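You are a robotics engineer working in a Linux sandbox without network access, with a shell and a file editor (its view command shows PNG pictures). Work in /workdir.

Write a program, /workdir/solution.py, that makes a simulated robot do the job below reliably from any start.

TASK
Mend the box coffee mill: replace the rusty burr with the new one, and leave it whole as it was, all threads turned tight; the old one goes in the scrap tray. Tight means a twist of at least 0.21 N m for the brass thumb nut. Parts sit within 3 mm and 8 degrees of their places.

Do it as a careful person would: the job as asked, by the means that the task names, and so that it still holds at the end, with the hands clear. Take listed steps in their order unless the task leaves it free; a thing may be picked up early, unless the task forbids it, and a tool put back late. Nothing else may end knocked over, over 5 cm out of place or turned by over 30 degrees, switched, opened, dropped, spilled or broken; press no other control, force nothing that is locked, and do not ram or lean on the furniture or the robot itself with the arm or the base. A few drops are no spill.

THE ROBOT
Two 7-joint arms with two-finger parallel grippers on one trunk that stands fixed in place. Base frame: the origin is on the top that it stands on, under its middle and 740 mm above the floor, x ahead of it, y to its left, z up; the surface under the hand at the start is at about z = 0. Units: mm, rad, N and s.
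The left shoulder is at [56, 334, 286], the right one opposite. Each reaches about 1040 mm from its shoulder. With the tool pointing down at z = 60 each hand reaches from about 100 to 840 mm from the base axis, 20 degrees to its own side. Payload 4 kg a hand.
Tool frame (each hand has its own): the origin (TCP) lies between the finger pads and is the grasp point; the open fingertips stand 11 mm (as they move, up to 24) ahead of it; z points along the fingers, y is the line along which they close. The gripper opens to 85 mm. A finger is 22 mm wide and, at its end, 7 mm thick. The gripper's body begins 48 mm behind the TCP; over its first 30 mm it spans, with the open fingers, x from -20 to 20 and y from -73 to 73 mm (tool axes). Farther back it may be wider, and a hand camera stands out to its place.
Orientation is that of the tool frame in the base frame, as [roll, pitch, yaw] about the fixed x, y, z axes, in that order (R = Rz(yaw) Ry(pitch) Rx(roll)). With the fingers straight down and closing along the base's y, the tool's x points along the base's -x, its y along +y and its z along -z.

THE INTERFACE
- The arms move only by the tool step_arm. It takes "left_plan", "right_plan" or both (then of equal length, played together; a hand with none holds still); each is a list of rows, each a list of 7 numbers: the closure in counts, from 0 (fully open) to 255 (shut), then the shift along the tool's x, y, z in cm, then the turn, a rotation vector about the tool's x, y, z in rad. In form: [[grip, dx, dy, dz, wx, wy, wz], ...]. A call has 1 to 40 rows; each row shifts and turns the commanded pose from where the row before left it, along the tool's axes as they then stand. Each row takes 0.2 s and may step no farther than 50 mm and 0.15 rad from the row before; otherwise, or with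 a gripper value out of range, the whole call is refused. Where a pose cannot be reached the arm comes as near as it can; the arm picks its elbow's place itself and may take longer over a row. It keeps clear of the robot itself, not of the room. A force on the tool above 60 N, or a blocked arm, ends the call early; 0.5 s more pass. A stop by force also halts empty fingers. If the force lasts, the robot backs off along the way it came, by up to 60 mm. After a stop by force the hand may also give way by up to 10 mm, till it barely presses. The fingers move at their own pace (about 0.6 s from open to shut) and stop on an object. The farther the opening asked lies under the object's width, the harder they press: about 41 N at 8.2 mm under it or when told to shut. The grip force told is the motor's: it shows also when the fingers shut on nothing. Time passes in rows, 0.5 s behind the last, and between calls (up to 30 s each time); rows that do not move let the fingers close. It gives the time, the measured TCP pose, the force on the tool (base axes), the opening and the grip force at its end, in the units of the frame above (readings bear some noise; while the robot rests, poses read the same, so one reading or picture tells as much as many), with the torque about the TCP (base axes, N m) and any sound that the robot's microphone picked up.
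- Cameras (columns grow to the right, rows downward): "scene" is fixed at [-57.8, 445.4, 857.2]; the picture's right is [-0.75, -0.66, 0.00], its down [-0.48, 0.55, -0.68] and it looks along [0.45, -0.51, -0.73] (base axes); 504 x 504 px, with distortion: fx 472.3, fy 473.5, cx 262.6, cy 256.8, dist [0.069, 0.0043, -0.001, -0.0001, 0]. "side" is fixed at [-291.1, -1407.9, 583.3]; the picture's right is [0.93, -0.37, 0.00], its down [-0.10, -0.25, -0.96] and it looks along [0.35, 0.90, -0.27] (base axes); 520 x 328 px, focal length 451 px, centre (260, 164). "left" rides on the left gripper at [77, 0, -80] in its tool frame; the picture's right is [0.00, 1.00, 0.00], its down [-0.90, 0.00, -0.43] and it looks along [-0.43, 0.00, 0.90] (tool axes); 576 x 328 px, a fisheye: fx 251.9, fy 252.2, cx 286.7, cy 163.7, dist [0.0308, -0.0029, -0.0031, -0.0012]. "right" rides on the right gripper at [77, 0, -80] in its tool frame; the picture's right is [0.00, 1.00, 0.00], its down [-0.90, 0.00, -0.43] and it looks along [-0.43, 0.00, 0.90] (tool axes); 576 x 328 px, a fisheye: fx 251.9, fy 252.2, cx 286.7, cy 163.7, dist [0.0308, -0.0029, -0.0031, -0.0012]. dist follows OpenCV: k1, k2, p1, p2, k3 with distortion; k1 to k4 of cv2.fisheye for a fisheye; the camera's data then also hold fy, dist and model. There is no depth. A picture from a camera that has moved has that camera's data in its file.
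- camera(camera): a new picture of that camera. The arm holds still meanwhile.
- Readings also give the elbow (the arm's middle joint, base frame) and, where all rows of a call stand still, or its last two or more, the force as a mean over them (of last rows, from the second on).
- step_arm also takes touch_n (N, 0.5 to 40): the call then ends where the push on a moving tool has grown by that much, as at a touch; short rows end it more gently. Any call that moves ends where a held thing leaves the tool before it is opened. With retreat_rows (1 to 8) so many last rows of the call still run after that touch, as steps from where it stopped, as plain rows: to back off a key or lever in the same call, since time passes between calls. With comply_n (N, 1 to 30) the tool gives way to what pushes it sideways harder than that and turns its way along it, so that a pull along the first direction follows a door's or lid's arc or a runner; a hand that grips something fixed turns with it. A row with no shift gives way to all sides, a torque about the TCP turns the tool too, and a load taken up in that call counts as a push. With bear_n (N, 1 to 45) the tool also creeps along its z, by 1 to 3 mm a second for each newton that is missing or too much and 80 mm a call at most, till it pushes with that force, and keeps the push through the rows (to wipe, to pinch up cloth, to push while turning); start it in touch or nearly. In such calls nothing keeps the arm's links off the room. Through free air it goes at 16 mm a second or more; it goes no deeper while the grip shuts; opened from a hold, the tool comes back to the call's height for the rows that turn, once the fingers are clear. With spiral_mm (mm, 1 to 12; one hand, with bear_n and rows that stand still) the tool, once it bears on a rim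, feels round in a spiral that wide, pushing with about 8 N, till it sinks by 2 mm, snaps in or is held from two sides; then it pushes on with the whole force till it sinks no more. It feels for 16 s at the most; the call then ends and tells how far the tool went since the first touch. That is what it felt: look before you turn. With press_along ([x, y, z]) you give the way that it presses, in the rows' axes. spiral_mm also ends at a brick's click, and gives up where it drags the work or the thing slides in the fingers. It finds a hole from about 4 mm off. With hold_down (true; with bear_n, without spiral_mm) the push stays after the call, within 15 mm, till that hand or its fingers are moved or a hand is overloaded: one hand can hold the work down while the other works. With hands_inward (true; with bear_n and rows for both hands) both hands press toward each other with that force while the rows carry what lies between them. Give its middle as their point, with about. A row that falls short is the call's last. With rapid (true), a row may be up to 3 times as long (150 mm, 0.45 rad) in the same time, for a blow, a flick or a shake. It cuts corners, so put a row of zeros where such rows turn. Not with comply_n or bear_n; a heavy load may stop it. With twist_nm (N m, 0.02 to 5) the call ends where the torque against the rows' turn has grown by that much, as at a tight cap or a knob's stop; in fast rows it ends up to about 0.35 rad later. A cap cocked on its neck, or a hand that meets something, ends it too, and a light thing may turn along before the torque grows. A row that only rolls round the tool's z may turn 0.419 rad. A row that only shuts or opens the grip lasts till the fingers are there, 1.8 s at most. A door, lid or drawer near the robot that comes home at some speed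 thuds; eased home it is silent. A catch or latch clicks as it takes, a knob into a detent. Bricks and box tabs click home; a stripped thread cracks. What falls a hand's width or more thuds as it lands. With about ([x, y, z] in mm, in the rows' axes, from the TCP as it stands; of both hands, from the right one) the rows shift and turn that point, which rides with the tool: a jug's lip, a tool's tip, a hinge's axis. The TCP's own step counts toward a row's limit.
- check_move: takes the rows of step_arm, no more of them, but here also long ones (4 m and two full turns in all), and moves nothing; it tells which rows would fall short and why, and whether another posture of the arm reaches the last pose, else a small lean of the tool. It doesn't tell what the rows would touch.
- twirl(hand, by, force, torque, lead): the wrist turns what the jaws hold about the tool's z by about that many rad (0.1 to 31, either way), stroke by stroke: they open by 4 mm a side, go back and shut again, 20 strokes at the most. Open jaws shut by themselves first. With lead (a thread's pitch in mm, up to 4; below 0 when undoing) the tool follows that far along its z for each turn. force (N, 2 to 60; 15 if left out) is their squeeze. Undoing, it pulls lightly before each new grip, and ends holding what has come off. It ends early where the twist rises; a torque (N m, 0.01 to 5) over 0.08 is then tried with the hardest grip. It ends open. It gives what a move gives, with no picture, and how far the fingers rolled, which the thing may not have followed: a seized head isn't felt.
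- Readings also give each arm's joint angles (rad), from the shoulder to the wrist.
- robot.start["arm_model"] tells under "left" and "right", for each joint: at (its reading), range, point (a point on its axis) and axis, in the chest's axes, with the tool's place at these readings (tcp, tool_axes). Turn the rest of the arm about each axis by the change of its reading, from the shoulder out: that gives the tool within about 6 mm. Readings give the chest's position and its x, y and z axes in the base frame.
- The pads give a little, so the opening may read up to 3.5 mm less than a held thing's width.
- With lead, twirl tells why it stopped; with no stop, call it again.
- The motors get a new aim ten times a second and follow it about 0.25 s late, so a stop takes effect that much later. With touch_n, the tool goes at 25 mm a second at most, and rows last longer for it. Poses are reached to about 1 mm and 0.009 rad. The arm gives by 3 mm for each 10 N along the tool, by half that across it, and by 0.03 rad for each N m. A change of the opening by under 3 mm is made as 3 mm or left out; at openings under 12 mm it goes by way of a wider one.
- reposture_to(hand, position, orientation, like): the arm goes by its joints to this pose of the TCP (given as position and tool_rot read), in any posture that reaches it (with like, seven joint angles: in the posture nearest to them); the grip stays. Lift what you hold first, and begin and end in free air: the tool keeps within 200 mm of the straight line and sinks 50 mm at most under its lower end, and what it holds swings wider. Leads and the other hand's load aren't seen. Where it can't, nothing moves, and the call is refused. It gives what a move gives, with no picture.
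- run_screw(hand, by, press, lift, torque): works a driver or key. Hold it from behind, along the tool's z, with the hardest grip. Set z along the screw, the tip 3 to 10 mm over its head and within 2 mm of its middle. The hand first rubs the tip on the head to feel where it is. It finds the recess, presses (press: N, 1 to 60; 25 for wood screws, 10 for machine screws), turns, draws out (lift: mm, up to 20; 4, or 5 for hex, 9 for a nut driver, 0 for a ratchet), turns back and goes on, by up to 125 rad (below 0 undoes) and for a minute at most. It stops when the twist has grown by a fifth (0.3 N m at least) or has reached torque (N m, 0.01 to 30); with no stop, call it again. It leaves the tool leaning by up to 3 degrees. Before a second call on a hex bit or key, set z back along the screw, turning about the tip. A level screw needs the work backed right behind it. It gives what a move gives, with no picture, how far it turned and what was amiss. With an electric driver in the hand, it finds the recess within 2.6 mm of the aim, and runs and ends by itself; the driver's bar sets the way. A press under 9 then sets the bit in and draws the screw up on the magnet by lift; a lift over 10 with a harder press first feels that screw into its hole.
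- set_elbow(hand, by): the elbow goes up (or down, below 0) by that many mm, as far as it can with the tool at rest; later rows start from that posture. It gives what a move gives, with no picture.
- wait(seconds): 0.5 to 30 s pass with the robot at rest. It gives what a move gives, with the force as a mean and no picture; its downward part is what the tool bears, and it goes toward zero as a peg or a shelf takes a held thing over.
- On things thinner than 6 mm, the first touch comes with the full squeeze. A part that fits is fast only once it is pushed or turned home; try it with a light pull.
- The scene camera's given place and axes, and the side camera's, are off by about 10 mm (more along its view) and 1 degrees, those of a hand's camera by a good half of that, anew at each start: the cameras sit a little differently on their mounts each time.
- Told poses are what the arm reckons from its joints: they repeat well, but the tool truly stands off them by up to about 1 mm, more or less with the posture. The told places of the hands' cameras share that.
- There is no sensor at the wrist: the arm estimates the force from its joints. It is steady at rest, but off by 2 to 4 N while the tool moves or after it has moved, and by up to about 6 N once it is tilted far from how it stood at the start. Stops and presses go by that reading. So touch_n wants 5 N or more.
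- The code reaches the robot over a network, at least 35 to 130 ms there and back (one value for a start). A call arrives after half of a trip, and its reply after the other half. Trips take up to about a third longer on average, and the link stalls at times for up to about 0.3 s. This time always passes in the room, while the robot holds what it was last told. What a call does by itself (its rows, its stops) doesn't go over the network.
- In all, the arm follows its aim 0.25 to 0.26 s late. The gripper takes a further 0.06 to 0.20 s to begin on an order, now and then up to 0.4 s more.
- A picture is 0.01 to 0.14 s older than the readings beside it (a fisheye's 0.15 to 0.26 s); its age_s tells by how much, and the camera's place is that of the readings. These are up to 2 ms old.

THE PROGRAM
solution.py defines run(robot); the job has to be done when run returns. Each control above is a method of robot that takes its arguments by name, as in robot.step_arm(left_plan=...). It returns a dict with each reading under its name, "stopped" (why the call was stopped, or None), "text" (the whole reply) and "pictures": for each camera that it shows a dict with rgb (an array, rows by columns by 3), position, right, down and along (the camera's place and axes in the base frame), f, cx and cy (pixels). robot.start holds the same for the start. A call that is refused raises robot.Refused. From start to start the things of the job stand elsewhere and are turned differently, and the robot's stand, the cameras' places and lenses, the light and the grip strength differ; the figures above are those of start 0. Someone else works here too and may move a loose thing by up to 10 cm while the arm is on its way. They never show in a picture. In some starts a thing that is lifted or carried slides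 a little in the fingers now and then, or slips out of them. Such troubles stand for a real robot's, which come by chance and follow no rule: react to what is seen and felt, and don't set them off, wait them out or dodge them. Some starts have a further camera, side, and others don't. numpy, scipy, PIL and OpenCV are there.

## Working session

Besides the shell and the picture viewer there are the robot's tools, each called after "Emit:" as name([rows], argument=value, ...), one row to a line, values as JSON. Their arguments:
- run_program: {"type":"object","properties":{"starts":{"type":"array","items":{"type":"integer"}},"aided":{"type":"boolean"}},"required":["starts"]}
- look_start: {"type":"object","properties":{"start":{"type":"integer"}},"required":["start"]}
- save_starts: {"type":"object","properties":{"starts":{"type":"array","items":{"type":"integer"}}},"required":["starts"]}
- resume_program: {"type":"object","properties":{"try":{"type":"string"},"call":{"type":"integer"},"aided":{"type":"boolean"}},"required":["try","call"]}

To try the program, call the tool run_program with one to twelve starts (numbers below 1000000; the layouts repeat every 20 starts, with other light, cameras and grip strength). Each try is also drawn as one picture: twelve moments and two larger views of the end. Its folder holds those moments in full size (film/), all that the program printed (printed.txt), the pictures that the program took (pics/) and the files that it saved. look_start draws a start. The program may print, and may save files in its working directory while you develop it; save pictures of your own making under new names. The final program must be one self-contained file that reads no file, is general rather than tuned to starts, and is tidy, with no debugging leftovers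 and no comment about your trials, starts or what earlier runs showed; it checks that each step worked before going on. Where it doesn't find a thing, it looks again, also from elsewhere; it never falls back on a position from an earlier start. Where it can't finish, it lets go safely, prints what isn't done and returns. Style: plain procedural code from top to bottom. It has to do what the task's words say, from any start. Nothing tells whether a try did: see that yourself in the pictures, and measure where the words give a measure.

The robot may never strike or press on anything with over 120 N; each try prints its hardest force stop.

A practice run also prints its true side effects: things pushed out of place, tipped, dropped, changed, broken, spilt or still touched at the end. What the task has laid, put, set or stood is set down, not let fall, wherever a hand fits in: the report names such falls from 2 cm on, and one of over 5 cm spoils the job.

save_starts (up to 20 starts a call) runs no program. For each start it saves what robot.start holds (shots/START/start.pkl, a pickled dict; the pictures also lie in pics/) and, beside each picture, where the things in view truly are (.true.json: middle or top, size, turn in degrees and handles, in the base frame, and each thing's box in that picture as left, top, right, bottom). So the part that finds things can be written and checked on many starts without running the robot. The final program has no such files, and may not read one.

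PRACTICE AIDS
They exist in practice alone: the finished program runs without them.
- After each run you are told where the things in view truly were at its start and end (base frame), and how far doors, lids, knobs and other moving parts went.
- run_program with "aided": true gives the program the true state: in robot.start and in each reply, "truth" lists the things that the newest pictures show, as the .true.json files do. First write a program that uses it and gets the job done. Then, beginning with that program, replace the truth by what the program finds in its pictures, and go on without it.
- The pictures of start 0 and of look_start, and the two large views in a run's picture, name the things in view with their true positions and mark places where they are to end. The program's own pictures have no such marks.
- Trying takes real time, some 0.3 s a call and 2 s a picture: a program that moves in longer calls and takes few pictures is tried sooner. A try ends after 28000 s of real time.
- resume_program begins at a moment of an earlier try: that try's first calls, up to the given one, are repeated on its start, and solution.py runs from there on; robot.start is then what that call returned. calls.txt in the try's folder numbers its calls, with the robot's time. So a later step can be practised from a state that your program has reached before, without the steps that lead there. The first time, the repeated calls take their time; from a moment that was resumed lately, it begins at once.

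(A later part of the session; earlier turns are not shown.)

Emit:
run_program(starts=[0], aided=true)

```text
start 0: the program ran to its end; ended at 35 s after 40 calls; force stops 0; side effects: none; picture: runs/002_start0/film.png
truly, at the start (base frame, mm): new burr middle [254.0, -111.0, 20.0], turned -8.0 degrees; grinding ring middle [315.0, 130.0, 79.0], turned -90.0 degrees; brass hopper middle [315.0, 130.0, 110.0], turned -90.0 degrees; spacer sleeve middle [315.0, 130.0, 118.0], turned -90.0 degrees; crank handle middle [315.0, 116.0, 149.0], turned -90.0 degrees; brass thumb nut middle [315.0, 130.0, 157.0], turned -90.0 degrees; rusty burr middle [315.0, 130.0, 78.0], turned -90.0 degrees; scrap tray inside top [355.0, -200.0, 12.0], turned -90.0 degrees; scrap tray middle [355.0, -200.0, 20.0], turned -90.0 degrees; box coffee mill leaflet middle [606.0, 127.0, 133.0], turned -89.0 degrees; box mill body middle [315.0, 130.0, 84.0], turned -90.0 degrees; box mill drawer middle [308.0, 130.0, 31.0], slid to 0.0 (shut 0.0, open 60.0); green board middle [335.0, 130.0, 4.0], turned -90.0 degrees; blue napkin middle [334.0, -421.0, 25.0], its own corners [[350.0, -389.0, 1.0], [444.0, -429.0, 1.0], [366.0, -370.0, 36.0], [214.0, -402.0, 30.0]], 18% lying open
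truly, at the end (base frame, mm): new burr middle [254.0, -111.0, 20.0], turned -8.0 degrees; grinding ring middle [315.0, 130.0, 79.0], turned -90.0 degrees; brass hopper middle [315.0, 130.0, 110.0], turned -90.0 degrees; spacer sleeve middle [315.0, 130.0, 118.0], turned -90.0 degrees; crank handle middle [315.0, 116.0, 149.0], turned -90.0 degrees; brass thumb nut middle [315.0, 130.0, 157.0], turned -90.0 degrees; rusty burr middle [315.0, 130.0, 78.0], turned -90.0 degrees; scrap tray inside top [355.0, -200.0, 12.0], turned -90.0 degrees; scrap tray middle [355.0, -200.0, 20.0], turned -90.0 degrees; box mill body middle [315.0, 130.0, 84.0], turned -90.0 degrees; box mill drawer middle [308.0, 130.0, 31.0], slid to 0.0 (shut 0.0, open 60.0); green board middle [335.0, 130.0, 4.0], turned -90.0 degrees; blue napkin middle [334.0, -421.0, 25.0], its own corners [[350.0, -389.0, 1.0], [444.0, -429.0, 1.0], [366.0, -370.0, 36.0], [214.0, -402.0, 30.0]], 18% lying open; wicker basket middle [215.0, -280.0, -222.0], turned -90.0 degrees; box coffee mill leaflet middle [606.0, 127.0, 133.0], turned -89.0 degrees; milk portion pot middle [436.0, -326.0, -218.0], turned 30.0 degrees
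truly, parts that move: box mill drawer slides from 0 (shut) to 60 (open) mm: 0 at the start, 0 to 0 on the way, 0 at the end
0.216, 1.759, 2.087]
right_elbow: [363.0, -141.0, 508.0]
right joints allow a turn about the tool's z of: [5.585, -1.047]
chest position: [0.0, 0.1, 286.1]
chest axes: [[1.0, 0.0, 0.0], [0.0, 1.0, 0.0], [0.0, 0.0, 1.0]]
clock: 29.2
left_position: [450.7, 400.0, 354.4]
left_tool_rot: [3.141, 0.0, 3.142]
left_contact_force: [-1.4, -0.3, 0.2]
left_torque: [0.11, -0.29, -0.02]
left_width: 85.2
left_finger_force: 0.0
left_joint angles: [-1.014, 0.487, -1.342, 1.45, 0.473, 1.573, 2.843]
left_elbow: [152.1, 497.9, 660.9]
right_position: [254.7, -110.8, 219.9]
right_tool_rot: [3.138, 0.001, 3.14]
right_contact_force: [0.0, 0.4, -0.5]
right_torque: [-0.25, 0.11, 0.04]
right_width: 85.2
right_finger_force: 0.0
right_joint angles: [0.049, 0.145, -0.874, 2.068, 0.133, 0.981, 2.149]
right_elbow: [115.9, -335.1, 702.9]
right joints allow a turn about the tool's z of: [5.236, -2.269]
chest position: [0.0, 0.1, 286.1]
chest axes: [[1.0, 0.0, 0.0], [0.0, 1.0, 0.0], [0.0, 0.0, 1.0]]
clock: 31.5
left_position: [450.7, 400.0, 354.4]
left_tool_rot: [3.141, 0.0, 3.142]
left_contact_force: [-1.1, -0.2, 0.0]
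left_torque: [0.05, -0.28, -0.04]
left_width: 85.2
left_finger_force: 0.2
left_joint angles: [-1.014, 0.487, -1.342, 1.45, 0.473, 1.573, 2.843]
left_elbow: [152.1, 497.9, 660.9]
right_position: [254.6, -110.5, 60.8]
right_tool_rot: [3.138, 0.004, -3.135]
right_contact_force: [0.7, 0.5, 0.2]
right_torque: [-0.3, 0.15, -0.17]
right_width: 85.2
right_finger_force: 0.0
right_joint angles: [0.452, 0.511, -0.511, 2.325, 0.613, 0.428, 1.674]
right_elbow: [245.0, -246.8, 654.0]
right joints allow a turn about the tool's z of: [6.283, -2.094]
chest position: [0.0, 0.1, 286.1]
chest axes: [[1.0, 0.0, 0.0], [0.0, 1.0, 0.0], [0.0, 0.0, 1.0]]
clock: 34.6
left_position: [450.7, 400.0, 354.5]
left_tool_rot: [3.14, 0.0, 3.142]
left_contact_force: [-1.2, -0.2, 0.1]
left_torque: [0.05, -0.28, -0.05]
left_width: 85.2
left_finger_force: 0.1
left_joint angles: [-1.014, 0.487, -1.342, 1.45, 0.473, 1.573, 2.843]
left_elbow: [152.1, 497.9, 660.9]
right_position: [290.1, -110.6, 79.5]
right_tool_rot: [-3.138, -0.445, 3.138]
right_contact_force: [4.0, 1.3, 0.6]
right_torque: [-0.25, 0.48, -0.05]
right_width: 85.2
right_finger_force: 0.1
right_joint angles: [0.028, 0.819, -0.796, 1.899, 0.309, 0.991, 2.182]
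right_elbow: [363.9, -329.2, 577.0]
right joints allow a turn about the tool's z of: [6.283, -1.92]
chest position: [0.0, 0.1, 286.1]
chest axes: [[1.0, 0.0, 0.0], [0.0, 1.0, 0.0], [0.0, 0.0, 1.0]]
```

```bash
cd /workdir; ls runs/002_start0 runs/002_start0/pics; cat runs/002_start0/calls.txt | head -20; cat > mont.py <<'E'
import sys
from PIL import Image
# usage: mont.py out cols scale files...
out=sys.argv[1];cols=int(sys.argv[2]);sc=float(sys.argv[3]);fs=sys.argv[4:]
ims=[Image.open(f).convert('RGB') for f in fs]
ims=[i.resize((int(i.width*sc),int(i.height*sc)),Image.BICUBIC) for i in ims]
w=max(i.width for i in ims);h=max(i.height for i in ims)
W=Image.new('RGB',(w*cols,h*((len(ims)+cols-1)//cols)))
for k,i in enumerate(ims): W.paste(i,((k%cols)*w,(k//cols)*h))
W.save(out)
E
cd runs/002_start0; python3 -c "
from PIL import Image
for n in range(5): Image.open(f'leaf{n}.png').rotate(180).save(f'/tmp/l{n}.png')
"; python3 ../../mont.py /tmp/a.png 2 1.7 /tmp/l[1-4].png;  python3 ../../mont.py /tmp/b.png 2 1.7 m?.png b?.png
```

```text
runs/002_start0:
b0.png
b1.png
calls.txt
film
film.png
leaf0.png
leaf1.png
leaf2.png
leaf3.png
leaf4.png
m0.png
m1.png
m2.png
pics
printed.txt
solution.py

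runs/002_start0/pics:
000_left.json
000_left.png
000_right.json
000_right.png
000_scene.json
000_scene.png
000_side.json
000_side.png
008_right.json
008_right.png
011_right.json
011_right.png
017_right.json
017_right.png
020_right.json
020_right.png
023_right.json
023_right.png
029_right.json
029_right.png
033_right.json
033_right.png
036_right.json
036_right.png
042_right.json
042_right.png
046_right.json
046_right.png
1 1.2 s step_arm
2 1.9 s step_arm
3 3.1 s step_arm
4 3.9 s step_arm
5 5.2 s step_arm
6 6.0 s step_arm
7 6.1 s camera
8 7.3 s step_arm
9 8.1 s step_arm
10 8.2 s camera
11 9.5 s step_arm
12 10.2 s step_arm
13 11.4 s step_arm
14 12.2 s step_arm
15 12.2 s camera
16 13.4 s step_arm
17 14.2 s step_arm
18 14.3 s camera
19 15.6 s step_arm
20 16.4 s step_arm
```

View /tmp/a.png

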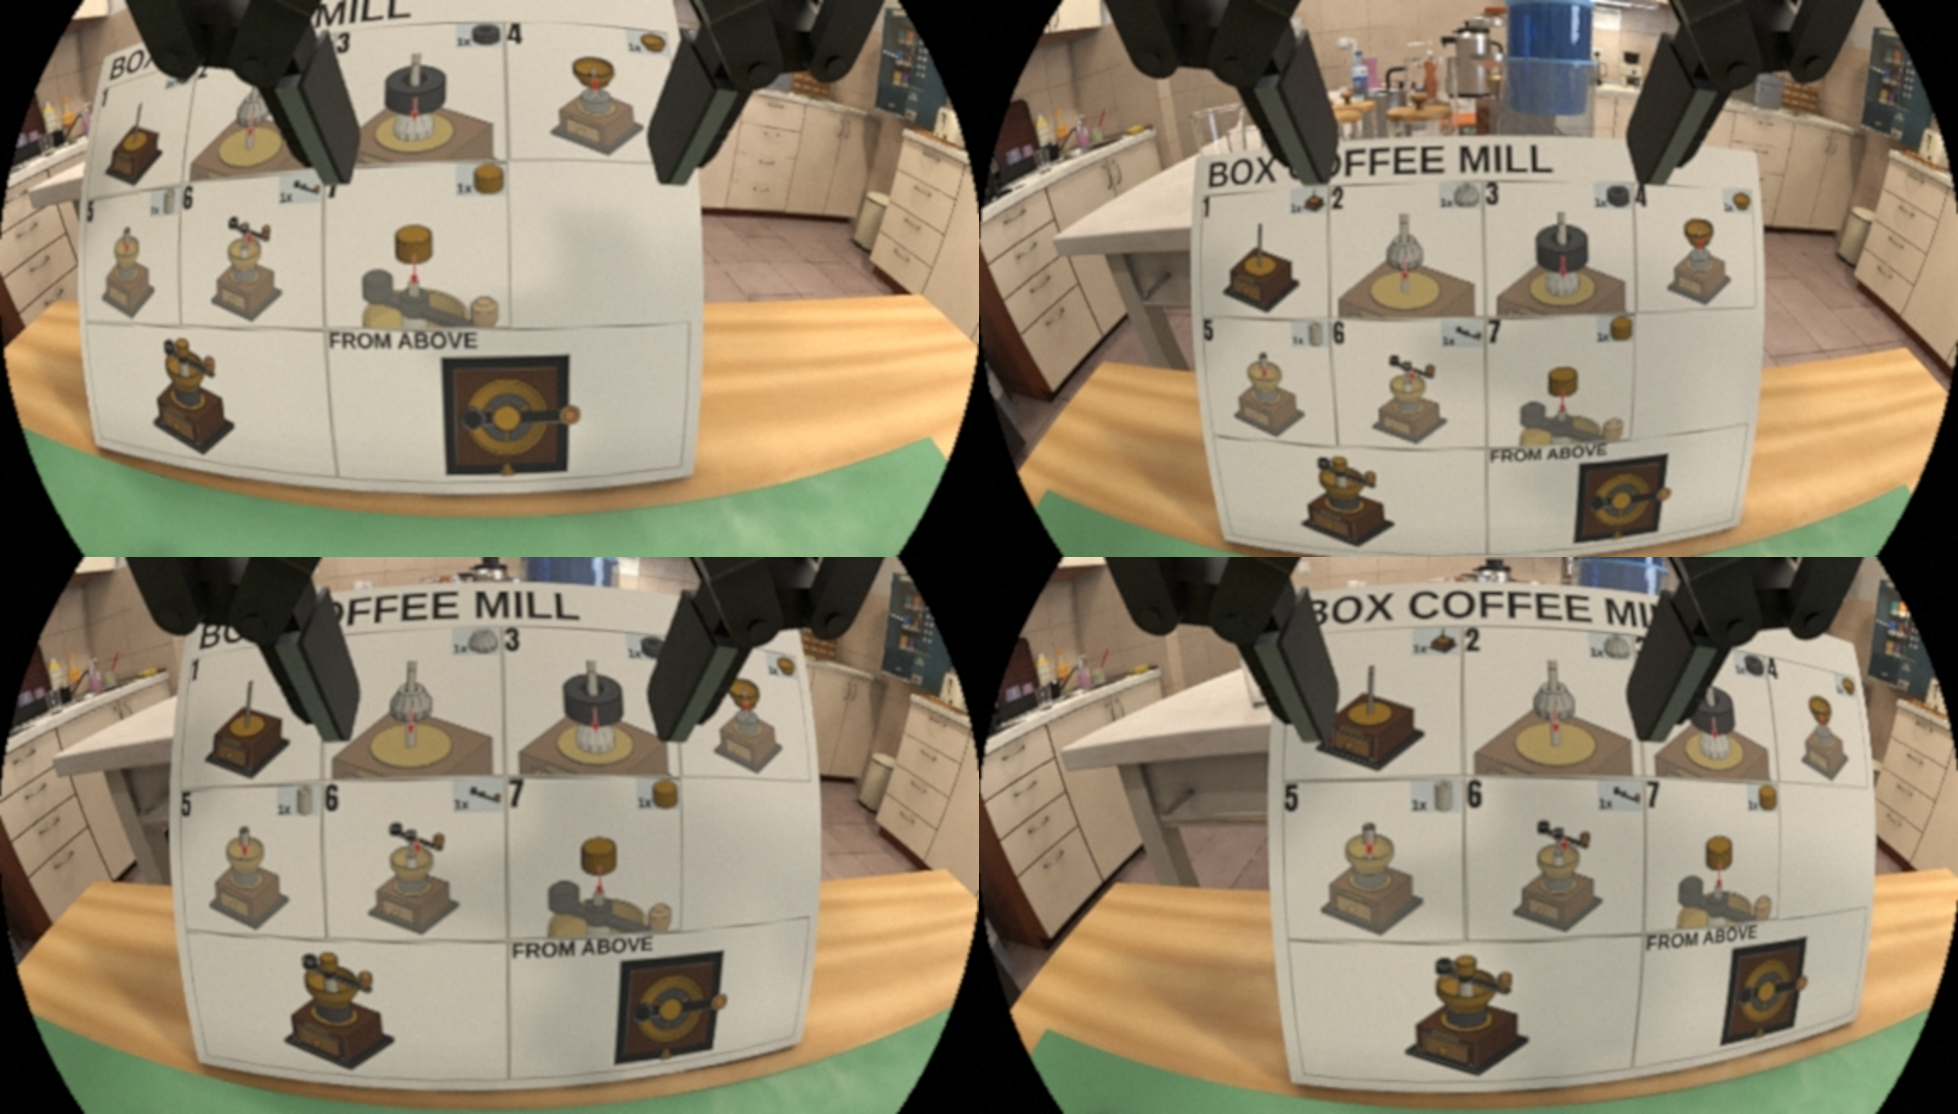

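View /tmp/b.png

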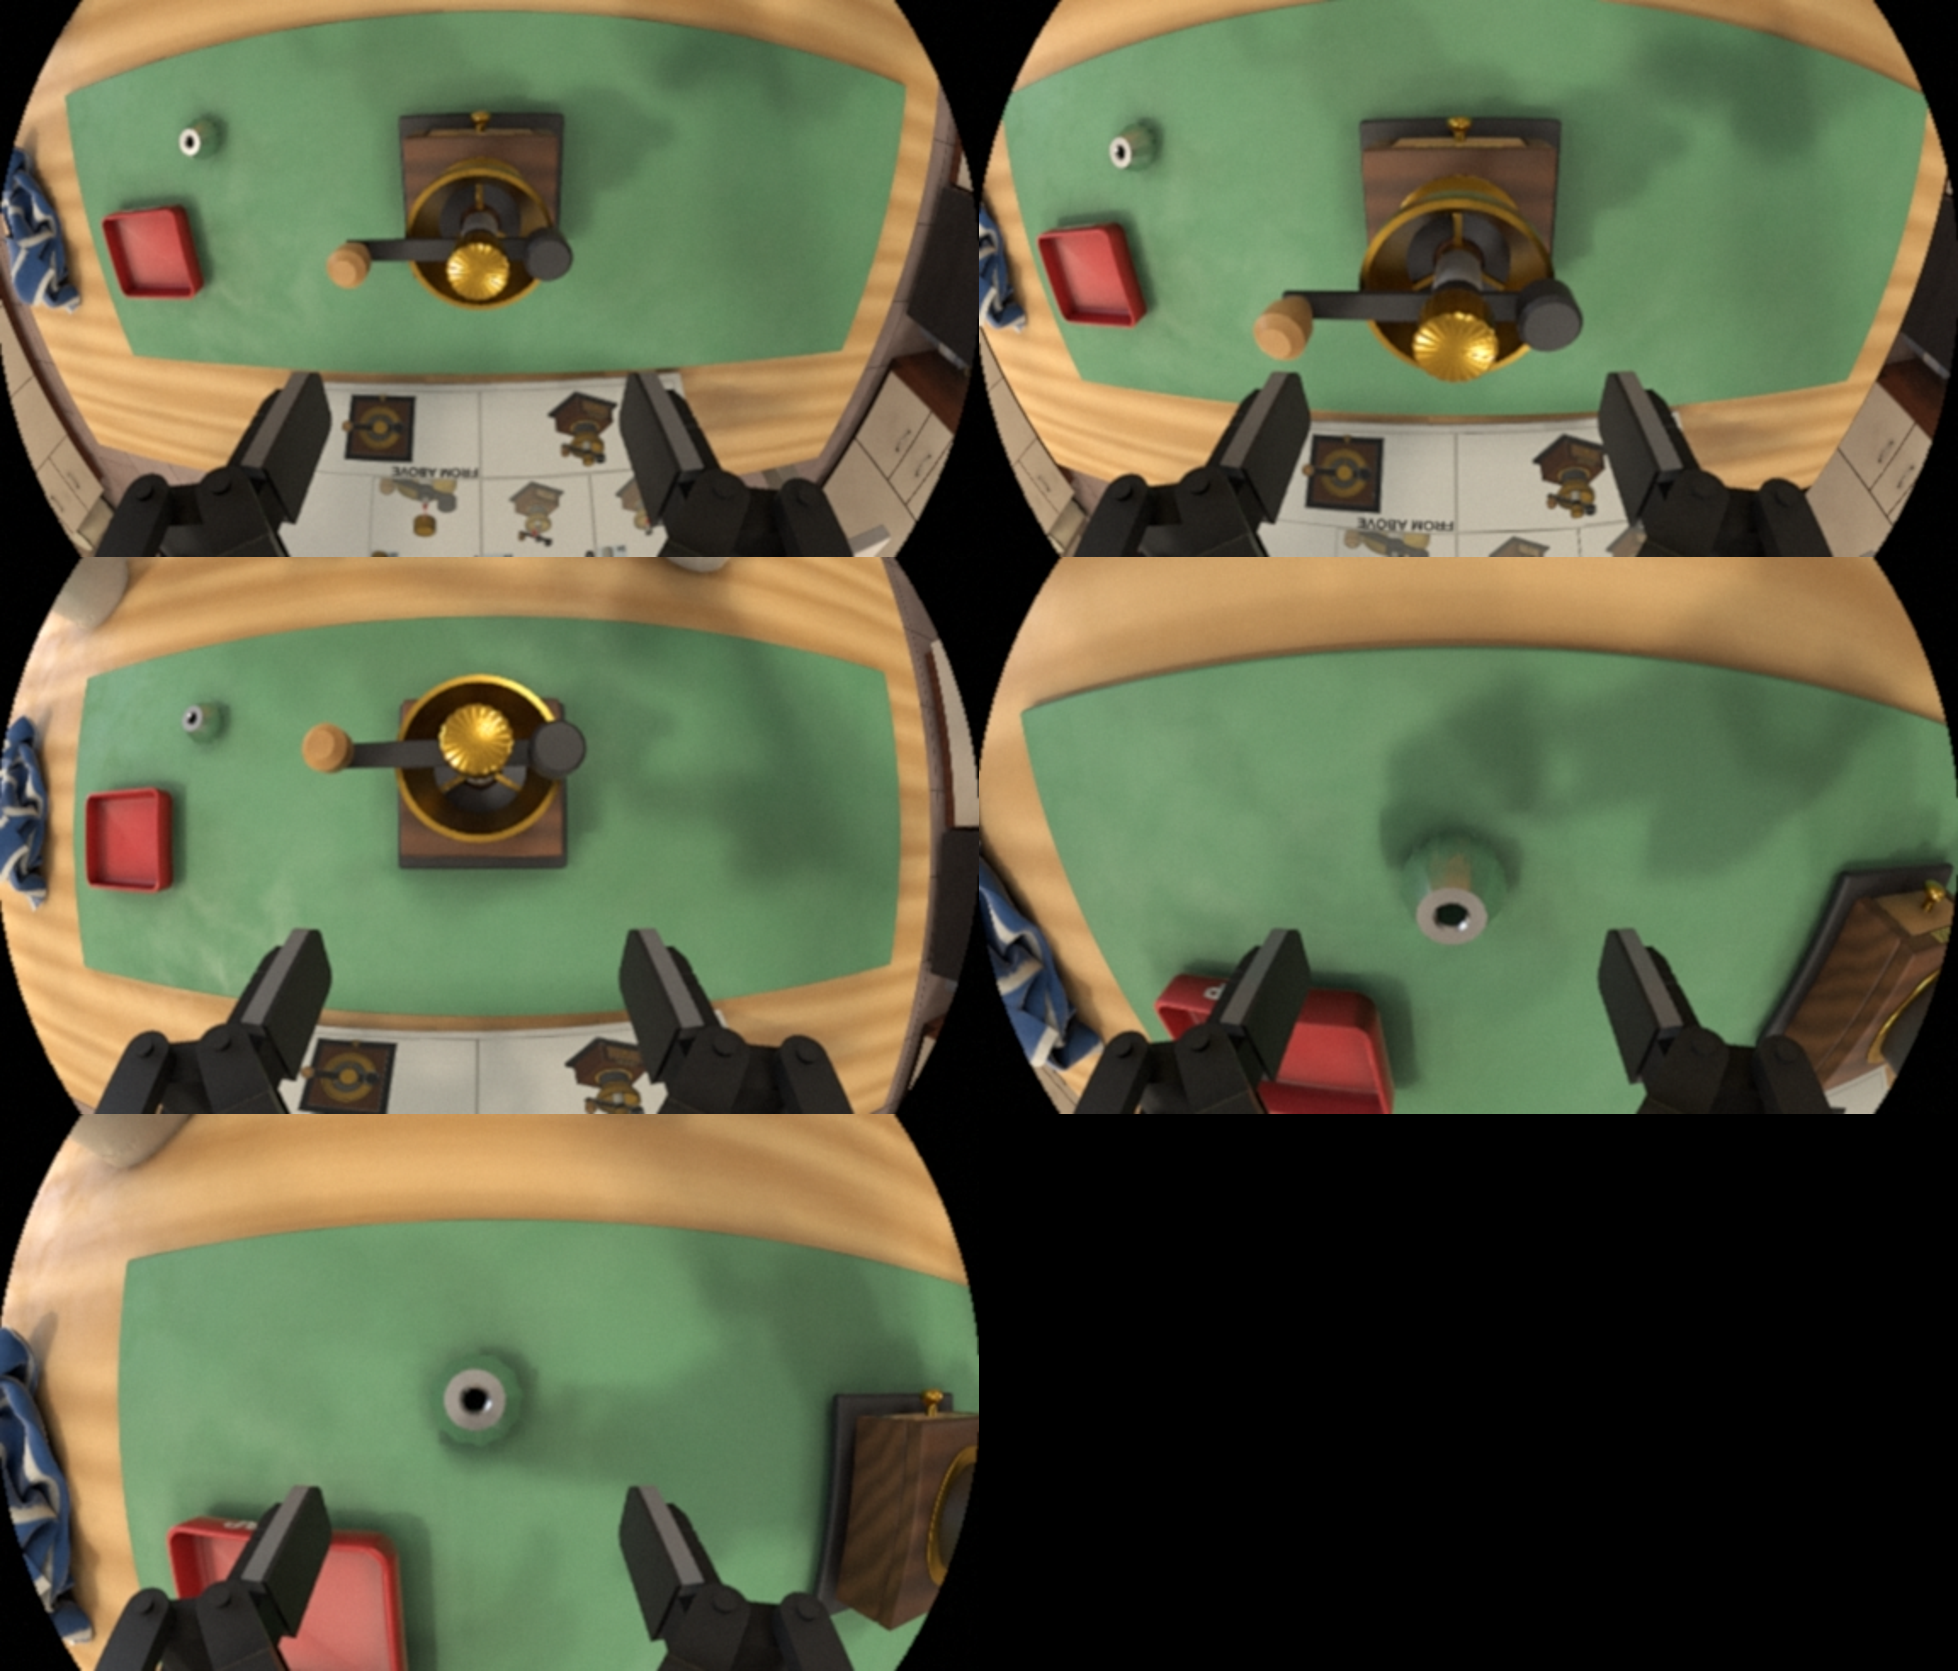

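```bash
cd /workdir; cat > xlib.py <<'E'
import numpy as np, pickle
from scipy.spatial.transform import Rotation as Rot
from PIL import Image
np.set_printoptions(precision=2,suppress=True,linewidth=200)
S={}
def pose(h):
    r=S['r']
    return np.array(r[h+'_position'],float), Rot.from_euler('xyz',r[h+'_tool_rot']).as_matrix()
def ori(yaw,tilt=0):
    return Rot.from_euler('z',yaw,degrees=True).as_matrix()@np.diag([-1.,1,-1])@Rot.from_euler('y',tilt,degrees=True).as_matrix()
def init(robot):
    S['robot']=robot;S['r']=robot.start;S['g']={'left':0,'right':0}
def rep(h,tag=''):
    r=S['r']
    print(tag,'t',r['clock'],r[h+'_position'],r[h+'_tool_rot'],'F',r[h+'_contact_force'],'T',r[h+'_torque'],'w',r[h+'_width'],r[h+'_finger_force'],'stop',r['stopped'])
def extra():
    t=S['r']['text']
    print('\n'.join('   | '+l for l in t.split('\n') if not l.startswith(('left_','right_','chest','clock'))))
def truth(*names):
    for t in S['r'].get('truth',[]) if isinstance(S['r'].get('truth',[]),list) else S['r']['truth']['things']:
        if any(n in t['name'] for n in names): print('   true',t['name'],t.get('centre'),t.get('yaw'),t.get('tilt'),t.get('foot_top_z'))
def step(h,rows,**k):
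    S['r']=S['robot'].step_arm(**{h+'_plan':[[float(v) for v in r] for r in rows]},**k); return S['r']
def rows_to(h,p,R,v=40,w=0.13):
    p0,R0=pose(h)
    if R is None: R=R0
    d=np.array(p,float)-p0; rv=Rot.from_matrix(R0.T@R).as_rotvec()
    n=int(max(1,np.ceil(np.linalg.norm(d)/v),np.ceil(np.linalg.norm(rv)/w)))
    rows=[];Rc=R0
    for i in range(n):
        rows.append([S['g'][h]]+list(Rc.T@d/n/10)+list(rv/n)); Rc=Rc@Rot.from_rotvec(rv/n).as_matrix()
    return rows
def go(h,p,R=None,v=40,n=1,**k):
    for it in range(n):
        rows=rows_to(h,p,R,v)
        while rows:
            step(h,rows[:40],**k); rows=rows[40:]
            if S['r']['stopped']: break
    rep(h,'go')
def grip(h,g):
    S['g'][h]=g; step(h,[[g,0,0,0,0,0,0]]); rep(h,'grip %d'%g)
def shot(c,n):
    r=S['robot'].camera(camera=c); S['r']=r; Image.fromarray(r['pictures'][c]['rgb']).save(n+'.png')
    pickle.dump({k:v for k,v in r.items()},open(n+'.pkl','wb'))
E
cat > e.py <<'E'
def run(robot):
    init(robot)
    print(type(robot.start['truth']), str(robot.start['truth'])[:300])
    go('left',[451,400,355],ori(0))
    h='right'
    go(h,[315,0,300],ori(0))
    for i in range(3): step(h,[[0]*7]); rep(h,'zero')
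    for i in range(6): step(h,[[0,0.02,0,0,0,0,0]]); rep(h,'x.2')
    for i in range(6): step(h,[[0,-0.02,0,0,0,0,0]]); rep(h,'-x.2')
    for i in range(4): step(h,[[0,0,0,0,0.003,0,0]]); rep(h,'wx')
    for i in range(4): go(h,[315,0,300],ori(0))
    for g in (30,60,90,120,150,180,210,240,255,0): grip(h,g)
    # camera above, tool pointing +y
    go(h,[315,0,260],ori(-90,0))
    go(h,[315,0,200],ori(-90,45)); extra()
    go(h,[315,20,120],ori(-90,60)); shot(h,'s0'); shot('scene','sc0'); shot('side','sd0'); extra()
    go(h,[315,0,200],ori(-90,45))
    go(h,[315,0,260],ori(-90,0))
    go(h,[315,-100,300],ori(0,0))
    h='left'
    go(h,[315,330,300],ori(0))
    go(h,[315,330,300],ori(-90))
    go(h,[315,300,260],ori(-90,-60));extra()
    go(h,[315,240,200],ori(-90,-65)); shot(h,'s1')
    go(h,[280,240,200],ori(-70,-65)); shot(h,'s2')
    go(h,[240,200,200],ori(-40,-65)); shot(h,'s3');extra()
    go('right',[400,100,300],ori(0,0)); shot('scene','sc1')
E
cat xlib.py e.py > solution.py
```

```text
(no output)
```

Emit:
run_program(starts=[0], aided=true)

```text
start 0: the program crashed; ended at 38 s after 41 calls; force stops 0; side effects: none; picture: runs/003_start0/film.png
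truly, at the start (base frame, mm): new burr middle [254.0, -111.0, 20.0], turned -8.0 degrees; grinding ring middle [315.0, 130.0, 79.0], turned -90.0 degrees; brass hopper middle [315.0, 130.0, 110.0], turned -90.0 degrees; spacer sleeve middle [315.0, 130.0, 118.0], turned -90.0 degrees; crank handle middle [315.0, 116.0, 149.0], turned -90.0 degrees; brass thumb nut middle [315.0, 130.0, 157.0], turned -90.0 degrees; rusty burr middle [315.0, 130.0, 78.0], turned -90.0 degrees; scrap tray inside top [355.0, -200.0, 12.0], turned -90.0 degrees; scrap tray middle [355.0, -200.0, 20.0], turned -90.0 degrees; box coffee mill leaflet middle [606.0, 127.0, 133.0], turned -89.0 degrees; box mill body middle [315.0, 130.0, 84.0], turned -90.0 degrees; box mill drawer middle [308.0, 130.0, 31.0], slid to 0.0 (shut 0.0, open 60.0); green board middle [335.0, 130.0, 4.0], turned -90.0 degrees; blue napkin middle [334.0, -421.0, 25.0], its own corners [[350.0, -389.0, 1.0], [444.0, -429.0, 1.0], [366.0, -370.0, 36.0], [214.0, -402.0, 30.0]], 18% lying open
truly, at the end (base frame, mm): new burr middle [254.0, -111.0, 20.0], turned -8.0 degrees; grinding ring middle [315.0, 130.0, 79.0], turned -90.0 degrees; brass hopper middle [315.0, 130.0, 110.0], turned -90.0 degrees; spacer sleeve middle [315.0, 130.0, 118.0], turned -90.0 degrees; crank handle middle [315.0, 116.0, 149.0], turned -90.0 degrees; brass thumb nut middle [315.0, 130.0, 157.0], turned -90.0 degrees; rusty burr middle [315.0, 130.0, 78.0], turned -90.0 degrees; scrap tray inside top [355.0, -200.0, 12.0], turned -90.0 degrees; box mill body middle [315.0, 130.0, 84.0], turned -90.0 degrees; box mill drawer middle [308.0, 130.0, 31.0], slid to 0.0 (shut 0.0, open 60.0); green board middle [335.0, 130.0, 4.0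], turned -90.0 degrees; scrap tray middle [355.0, -200.0, 20.0], turned -90.0 degrees; box coffee mill leaflet middle [606.0, 127.0, 133.0], turned -89.0 degrees; grey board middle [541.0, 50.0, -221.0], turned -90.0 degrees
truly, parts that move: box mill drawer slides from 0 (shut) to 60 (open) mm: 0 at the start, 0 to 0 on the way, 0 at the end
, 0.0, 3.141] F [1.6, 0.5, 0.5] T [-0.31, 0.31, -0.06] w 85.2 0.1 stop None
go t 20.5 [314.8, -0.4, 299.9] [-3.138, 0.002, 3.141] F [1.5, 0.7, 0.4] T [-0.33, 0.3, -0.06] w 85.2 0.1 stop None
grip 30 t 21.5 [315.5, 0.3, 299.9] [-3.138, 0.0, 3.141] F [1.4, 0.1, 0.4] T [-0.24, 0.27, -0.04] w 75.3 0.1 stop None
grip 60 t 22.4 [315.5, 0.3, 299.9] [-3.138, 0.0, 3.141] F [1.3, 0.1, 0.4] T [-0.23, 0.25, -0.02] w 65.1 0.0 stop None
grip 90 t 23.6 [315.3, 0.6, 300.7] [-3.138, 0.0, 3.141] F [0.9, -0.1, 0.1] T [-0.31, 0.22, -0.05] w 55.2 0.1 stop None
grip 120 t 24.6 [315.3, 0.6, 300.6] [-3.138, 0.0, 3.141] F [0.8, 0.0, 0.2] T [-0.31, 0.21, -0.05] w 45.3 0.1 stop None
grip 150 t 25.5 [315.3, 0.6, 300.6] [-3.138, 0.0, 3.141] F [0.8, 0.0, 0.1] T [-0.31, 0.21, -0.04] w 35.3 0.1 stop None
grip 180 t 26.5 [315.3, 0.6, 300.6] [-3.138, 0.0, 3.141] F [0.9, 0.0, 0.1] T [-0.32, 0.23, -0.06] w 25.1 0.1 stop None
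grip 210 t 27.6 [315.3, 0.6, 300.5] [-3.138, 0.0, 3.141] F [0.8, 0.0, 0.1] T [-0.32, 0.22, -0.05] w 15.2 0.0 stop None
grip 240 t 28.8 [315.3, 0.6, 300.5] [-3.138, 0.0, 3.141] F [0.8, 0.0, 0.1] T [-0.33, 0.21, -0.04] w 4.3 0.2 stop None
grip 255 t 29.8 [315.3, 0.6, 300.4] [-3.138, 0.0, 3.141] F [0.8, 0.0, 0.3] T [-0.3, 0.21, -0.04] w 0.0 33.3 stop None
grip 0 t 31.1 [315.3, 0.6, 300.3] [-3.138, 0.0, 3.141] F [0.8, 0.0, 0.1] T [-0.31, 0.19, -0.04] w 84.9 0.0 stop None
go t 34.3 [315.0, 0.5, 259.7] [-3.14, -0.003, 1.571] F [1.0, -0.3, -0.2] T [0.1, 0.37, 0.0] w 84.9 0.0 stop None
go t 36.4 [314.9, -0.4, 200.5] [-3.141, -0.784, 1.569] F [0.2, 2.2, -2.0] T [-0.09, 0.34, -0.08] w 84.9 0.0 stop None
   | right joints allow a turn about the tool's z of: [5.411, -3.316]
go t 37.8 [315.3, 20.2, 119.7] [3.138, -1.054, 1.576] F [0.5, 3.1, -2.5] T [-0.04, 0.24, -0.2] w 84.9 0.0 stop None
   | taken
Traceback (most recent call last):
  File "solution.py", line 61, in run
    go(h,[315,0,200],ori(-90,45))
    ~~^^^^^^^^^^^^^^^^^^^^^^^^^^^
  File "solution.py", line 35, in go
    rows=rows_to(h,p,R,v)
  File "solution.py", line 25, in rows_to
    p0,R0=pose(h)
          ~~~~^^^
  File "solution.py", line 8, in pose
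    return np.array(r[h+'_position'],float), Rot.from_euler('xyz',r[h+'_tool_rot']).as_matrix()
                    ~^^^^^^^^^^^^^^^
KeyError: 'right_position'
```

```bash
cd /workdir; head -c 4200 runs/003_start0/printed.txt | cut -c1-150; python3 -c "
import pickle; r=pickle.load(open('runs/003_start0/s0.pkl','rb')); print(r.keys(), r['text'])"
sed -i "s/r=S\['robot'\].camera(camera=c); S\['r'\]=r; /r=S['robot'].camera(camera=c); S['r']={**S['r'],**r}; r=S['r']; /" xlib.py
cat > e.py <<'E'
def run(robot):
    init(robot)
    go('left',[451,400,355],ori(0))
    h='right'
    go(h,[315,0,260],ori(-90,0))
    go(h,[315,0,200],ori(-90,45)); extra()
    go(h,[315,20,120],ori(-90,60)); shot(h,'s0'); shot('scene','sc0'); shot('side','sd0'); extra()
    go(h,[315,0,200],ori(-90,45))
    go(h,[315,0,260],ori(-90,0))
    go(h,[315,-100,300],ori(0,0))
    h='left'
    go(h,[315,330,300],ori(0))
    go(h,[315,330,300],ori(-90))
    go(h,[315,300,260],ori(-90,-60));extra()
    go(h,[315,240,200],ori(-90,-65)); shot(h,'s1')
    go(h,[280,240,200],ori(-70,-65)); shot(h,'s2')
    go(h,[240,200,200],ori(-40,-65)); shot(h,'s3');extra()
    go('right',[400,100,300],ori(0,0)); shot('scene','sc1')
E
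cat xlib.py e.py > solution.py
```

```text
<class 'list'> [{'name': 'new burr', 'centre': [254.0, -111.0, 20.0], 'size': [37.0, 37.0, 24.0], 'yaw': -8.0, 'tilt': 0, 'foot_top_z': [8.0, 32.0]}, 
go t 1.2 [450.9, 399.9, 355.1] [-3.138, 0.0, 3.14] F [0.6, -1.3, -0.3] T [0.28, 0.02, -0.14] w 85.2 0.0 stop None
go t 2.9 [314.8, 0.0, 299.7] [-3.14, 0.002, 3.141] F [1.7, 0.0, 0.1] T [-0.03, 0.4, -0.06] w 85.2 0.0 stop None
zero t 3.7 [314.9, -0.2, 299.8] [-3.141, 0.0, 3.141] F [1.7, 0.0, 0.2] T [-0.03, 0.4, -0.05] w 85.2 0.1 stop None
zero t 4.4 [314.9, -0.1, 299.7] [-3.141, 0.0, 3.141] F [1.7, 0.0, 0.1] T [-0.03, 0.41, -0.04] w 85.2 0.0 stop None
zero t 5.2 [314.9, -0.2, 299.7] [-3.141, 0.0, 3.141] F [1.7, 0.1, 0.1] T [-0.04, 0.41, -0.04] w 85.2 0.0 stop None
x.2 t 6.0 [314.9, -0.2, 299.7] [-3.141, 0.0, 3.141] F [1.7, 0.0, 0.1] T [-0.02, 0.4, -0.05] w 85.2 0.2 stop None
x.2 t 6.7 [314.9, -0.2, 299.7] [-3.141, 0.0, 3.141] F [1.6, 0.1, 0.1] T [-0.05, 0.4, -0.04] w 85.2 0.1 stop None
x.2 t 7.5 [314.9, -0.2, 299.7] [-3.141, 0.0, 3.141] F [1.6, 0.1, 0.2] T [-0.03, 0.4, -0.05] w 85.2 0.0 stop None
x.2 t 8.2 [314.9, -0.2, 299.7] [-3.141, 0.0, 3.141] F [1.7, 0.0, 0.1] T [-0.02, 0.41, -0.05] w 85.2 0.1 stop None
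x.2 t 9.0 [313.2, 0.0, 300.0] [-3.141, 0.0, 3.141] F [1.5, 0.0, 0.2] T [-0.02, 0.35, -0.12] w 85.2 0.1 stop None
x.2 t 9.8 [313.3, -0.1, 300.0] [-3.141, 0.0, 3.141] F [1.5, 0.0, 0.1] T [-0.03, 0.36, -0.12] w 85.2 0.0 stop None
-x.2 t 10.6 [313.3, -0.1, 300.0] [-3.141, 0.0, 3.141] F [1.5, -0.1, 0.2] T [0.01, 0.34, -0.11] w 85.2 0.0 stop None
-x.2 t 11.4 [314.1, 0.7, 299.8] [-3.141, 0.0, 3.141] F [1.2, -0.7, 0.0] T [0.04, 0.26, -0.08] w 85.2 0.1 stop None
-x.2 t 12.2 [314.1, 0.8, 299.7] [-3.141, 0.0, 3.141] F [1.1, -0.7, 0.0] T [0.03, 0.26, -0.09] w 85.2 0.1 stop None
-x.2 t 12.9 [315.0, -0.2, 299.9] [-3.141, 0.0, 3.141] F [1.2, -0.6, 0.3] T [0.0, 0.3, -0.12] w 85.2 0.1 stop None
-x.2 t 13.7 [314.9, -0.2, 299.9] [-3.141, 0.0, 3.141] F [1.2, -0.6, 0.3] T [0.0, 0.3, -0.12] w 85.2 0.2 stop None
-x.2 t 14.5 [314.9, -0.2, 299.9] [-3.141, 0.0, 3.141] F [1.2, -0.7, 0.4] T [0.01, 0.31, -0.11] w 85.2 0.1 stop None
wx t 15.2 [314.9, -0.2, 299.9] [-3.141, 0.0, 3.141] F [1.3, -0.6, 0.4] T [-0.01, 0.32, -0.11] w 85.2 0.1 stop None
wx t 16.0 [314.9, -0.2, 299.9] [-3.141, 0.0, 3.141] F [1.3, -0.7, 0.4] T [0.01, 0.31, -0.11] w 85.2 0.1 stop None
wx t 16.7 [314.9, -0.0, 299.9] [-3.133, 0.0, -3.142] F [1.0, 0.2, -0.2] T [-0.02, 0.19, -0.06] w 85.2 0.1 stop None
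wx t 17.5 [314.9, -0.1, 300.2] [-3.135, 0.0, -3.142] F [1.2, 0.3, -0.1] T [-0.09, 0.16, -0.05] w 85.2 0.1 stop None
go t 18.2 [314.9, -0.1, 300.1] [-3.135, 0.0, -3.142] F [1.1, 0.4, -0.2] T [-0.11, 0.15, -0.05] w 85.2 0.1 stop None
go t 19.0 [315.5, 0.3, 299.5] [3.136, 0.001, 3.142] F [1.2, -0.5, -0.1] T [-0.15, 0.11, -0.05] w 85.2 0.0 stop None
go t 19.8 [314.8, -0.4, 299.7] [-3.138, 0.0, 3.141] F [1.6, 0.5, 0.5] T [-0.31, 0.31, -0.06] w 85.2 0.1 stop None
go t 20.5 [314.8, -0.4, 299.9] [-3.138, 0.002, 3.141] F [1.5, 0.7, 0.4] T [-0.33, 0.3, -0.06] w 85.2 0.1 stop None
grip 30 t 21.5 [315.5, 0.3, 299.9] [-3.138, 0.0, 3.141] F [1.4, 0.1, 0.4] T [-0.24, 0.27, -0.04] w 75.3 0.1 stop None
grip 60 t 22.4 [315.5, 0.3, 299.9] [-3.138, 0.0, 3.141] F [1.3, 0.1, 0.4] T [-0.23, 0.25, -0.02] w 65.1 0.0 stop None
grip 90 t 23.6 [315.3, 0.6, 300.7] [-3.138, 0.0, 3.141] F [0.9, -0.1, 0.1] T [-0.31, 0.22, -0.05] w 55.2 0.1 stop None
grip 120 t 24.6 [315.3, 0.6, 300.6] [-3.138, 0.0, 3.141] F [0.8, 0.0, 0.2] T [-0.31, 0.21, -0.05] w 45.3 0.1 stop None
grip 150 t 25.5 [315.3, 0.6, 300.6] [-3.138, 0.0, 3.141] F [0.8, 0.0, 0.1] T [-0.31, 0.21, -0.04] w 35.3 0.1 stop None
grip 180 t 26.5 [315.3, 0.6, 300.6] [-3.138, 0.0, 3.141] F [0.9, 0.0, 0.1] T [-0.32, 0.23, -0.06] w 25.1 0.1 stop None
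grip 210 t 27.6 [315.3, 0.6, 300.5] [-3.138, 0.0, 3.141] F [0.8, 0.0, 0.1] T [-0.32, 0.22, -0.05] w 15.2 0.0 stop None
grip 240 t 28.8 [315.3, 0.6, 300.5] [-3.138, 0.0, 3.141] F [0.8, 0.0, 0.1] T [-0.33, 0.21, -0.04] w 4.3 0.2 stop None
grip 255 t 29.8 [315.3, 0.6, 300.4] [-3.138, 0.0, 3.141] F [0.8, 0.0, 0.3
dict_keys(['stopped', 'text', 'taken', 'truth', 'pictures']) taken
```

Emit:
run_program(starts=[0], aided=true)

```text
start 0: the program ran to its end; ended at 27 s after 21 calls; force stops 0; side effects: none; picture: runs/004_start0/film.png
truly, at the start (base frame, mm): new burr middle [254.0, -111.0, 20.0], turned -8.0 degrees; grinding ring middle [315.0, 130.0, 79.0], turned -90.0 degrees; brass hopper middle [315.0, 130.0, 110.0], turned -90.0 degrees; spacer sleeve middle [315.0, 130.0, 118.0], turned -90.0 degrees; crank handle middle [315.0, 116.0, 149.0], turned -90.0 degrees; brass thumb nut middle [315.0, 130.0, 157.0], turned -90.0 degrees; rusty burr middle [315.0, 130.0, 78.0], turned -90.0 degrees; scrap tray inside top [355.0, -200.0, 12.0], turned -90.0 degrees; scrap tray middle [355.0, -200.0, 20.0], turned -90.0 degrees; box coffee mill leaflet middle [606.0, 127.0, 133.0], turned -89.0 degrees; box mill body middle [315.0, 130.0, 84.0], turned -90.0 degrees; box mill drawer middle [308.0, 130.0, 31.0], slid to 0.0 (shut 0.0, open 60.0); green board middle [335.0, 130.0, 4.0], turned -90.0 degrees; blue napkin middle [334.0, -421.0, 25.0], its own corners [[350.0, -389.0, 1.0], [444.0, -429.0, 1.0], [366.0, -370.0, 36.0], [214.0, -402.0, 30.0]], 18% lying open
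truly, at the end (base frame, mm): new burr middle [254.0, -111.0, 20.0], turned -8.0 degrees; grinding ring middle [315.0, 130.0, 79.0], turned -90.0 degrees; brass hopper middle [315.0, 130.0, 110.0], turned -90.0 degrees; spacer sleeve middle [315.0, 130.0, 118.0], turned -90.0 degrees; crank handle middle [315.0, 116.0, 149.0], turned -90.0 degrees; brass thumb nut middle [315.0, 130.0, 157.0], turned -90.0 degrees; rusty burr middle [315.0, 130.0, 78.0], turned -90.0 degrees; scrap tray inside top [355.0, -200.0, 12.0], turned -90.0 degrees; box mill body middle [315.0, 130.0, 84.0], turned -90.0 degrees; box mill drawer middle [308.0, 130.0, 31.0], slid to 0.0 (shut 0.0, open 60.0); green board middle [335.0, 130.0, 4.0], turned -90.0 degrees; box coffee mill leaflet middle [606.0, 127.0, 133.0], turned -89.0 degrees; scrap tray middle [355.0, -200.0, 20.0], turned -90.0 degrees
truly, parts that move: box mill drawer slides from 0 (shut) to 60 (open) mm: 0 at the start, 0 to 0 on the way, 0 at the end
go t 1.2 [450.8, 400.1, 355.6] [-3.138, 0.0, 3.142] F [-0.9, -1.7, -0.2] T [0.32, -0.15, -0.1] w 85.2 0.0 stop None
go t 4.3 [315.0, 0.2, 260.4] [3.14, 0.003, 1.573] F [1.4, -0.2, 0.8] T [-0.08, 0.21, -0.03] w 85.2 0.1 stop None
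go t 6.4 [314.7, 0.3, 199.4] [3.134, -0.787, 1.579] F [1.5, 1.3, -1.0] T [-0.07, 0.45, -0.02] w 85.2 0.0 stop None
   | right joints allow a turn about the tool's z of: [5.411, -3.316]
go t 7.8 [314.8, 19.6, 120.3] [-3.128, -1.056, 1.554] F [0.3, 2.8, -1.5] T [-0.02, 0.45, -0.09] w 85.2 0.1 stop None
   | taken
go t 9.6 [314.7, 0.8, 200.7] [-3.14, -0.777, 1.57] F [1.5, 2.0, -1.6] T [0.08, 0.52, -0.16] w 85.2 0.0 stop None
go t 11.7 [315.2, -0.8, 259.4] [3.138, -0.004, 1.574] F [2.5, 0.3, 0.6] T [-0.23, 0.38, -0.14] w 85.2 0.1 stop None
go t 14.9 [314.9, -99.5, 300.0] [-3.141, -0.003, 3.137] F [0.6, 1.2, 0.6] T [-0.38, 0.31, -0.21] w 85.2 0.1 stop None
go t 16.4 [315.1, 330.4, 299.6] [3.138, 0.004, 3.142] F [1.9, -1.3, 0.3] T [0.18, 0.35, 0.06] w 85.2 0.0 stop None
go t 19.6 [314.0, 329.8, 299.1] [3.14, 0.007, 1.628] F [0.0, -1.8, -0.2] T [0.24, 0.0, -0.06] w 85.2 0.1 stop None
go t 22.0 [314.1, 300.3, 262.5] [-3.119, 0.988, 1.597] F [0.2, 0.4, 1.5] T [0.47, 0.15, -0.08] w 85.2 0.1 stop None
   | left hand out of reach, approached as far as the arm can: row 9 (row 9: joint 3, 7 at its end (1 is at the shoulder); short by 3.0 mm and 0.052 rad)
   | left joints allow a turn about the tool's z of: [0.0, -6.283]
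go t 22.7 [313.7, 285.9, 248.9] [-3.113, 1.01, 1.6] F [0.4, -1.2, 1.0] T [0.37, 0.16, -0.09] w 85.2 0.1 stop None
go t 24.3 [285.5, 247.6, 208.5] [3.133, 1.117, 1.857] F [0.2, -0.7, 0.8] T [0.48, 0.08, -0.21] w 85.2 0.0 stop None
go t 25.2 [285.5, 247.4, 208.5] [3.133, 1.119, 1.857] F [0.3, -0.7, 0.6] T [0.47, 0.08, -0.21] w 85.2 0.1 stop None
   | taken
go t 27.3 [400.2, 99.7, 299.2] [-3.138, -0.003, 3.138] F [1.9, -1.2, -0.7] T [-0.1, 0.42, 0.02] w 85.2 0.0 stop None
```

```bash
cd /workdir/runs/004_start0; python3 -c "
from PIL import Image
W=Image.new('RGB',(1500,1000))
W.paste(Image.open('s0.png').crop((138,0,438,220)).resize((750,550),Image.BICUBIC),(0,0))
W.paste(Image.open('s3.png').crop((138,0,438,220)).rotate(180).resize((750,550),Image.BICUBIC),(750,0))
W.paste(Image.open('sc0.png').crop((150,170,400,420)).resize((450,450),Image.BICUBIC),(0,550))
W.paste(Image.open('sc1.png').crop((0,100,330,430)).resize((450,450),Image.BICUBIC),(450,550))
W.paste(Image.open('sd0.png').crop((200,100,360,220)).resize((600,450),Image.BICUBIC),(900,550))
W.save('/tmp/a.png')"
```

```text
(no output)
```

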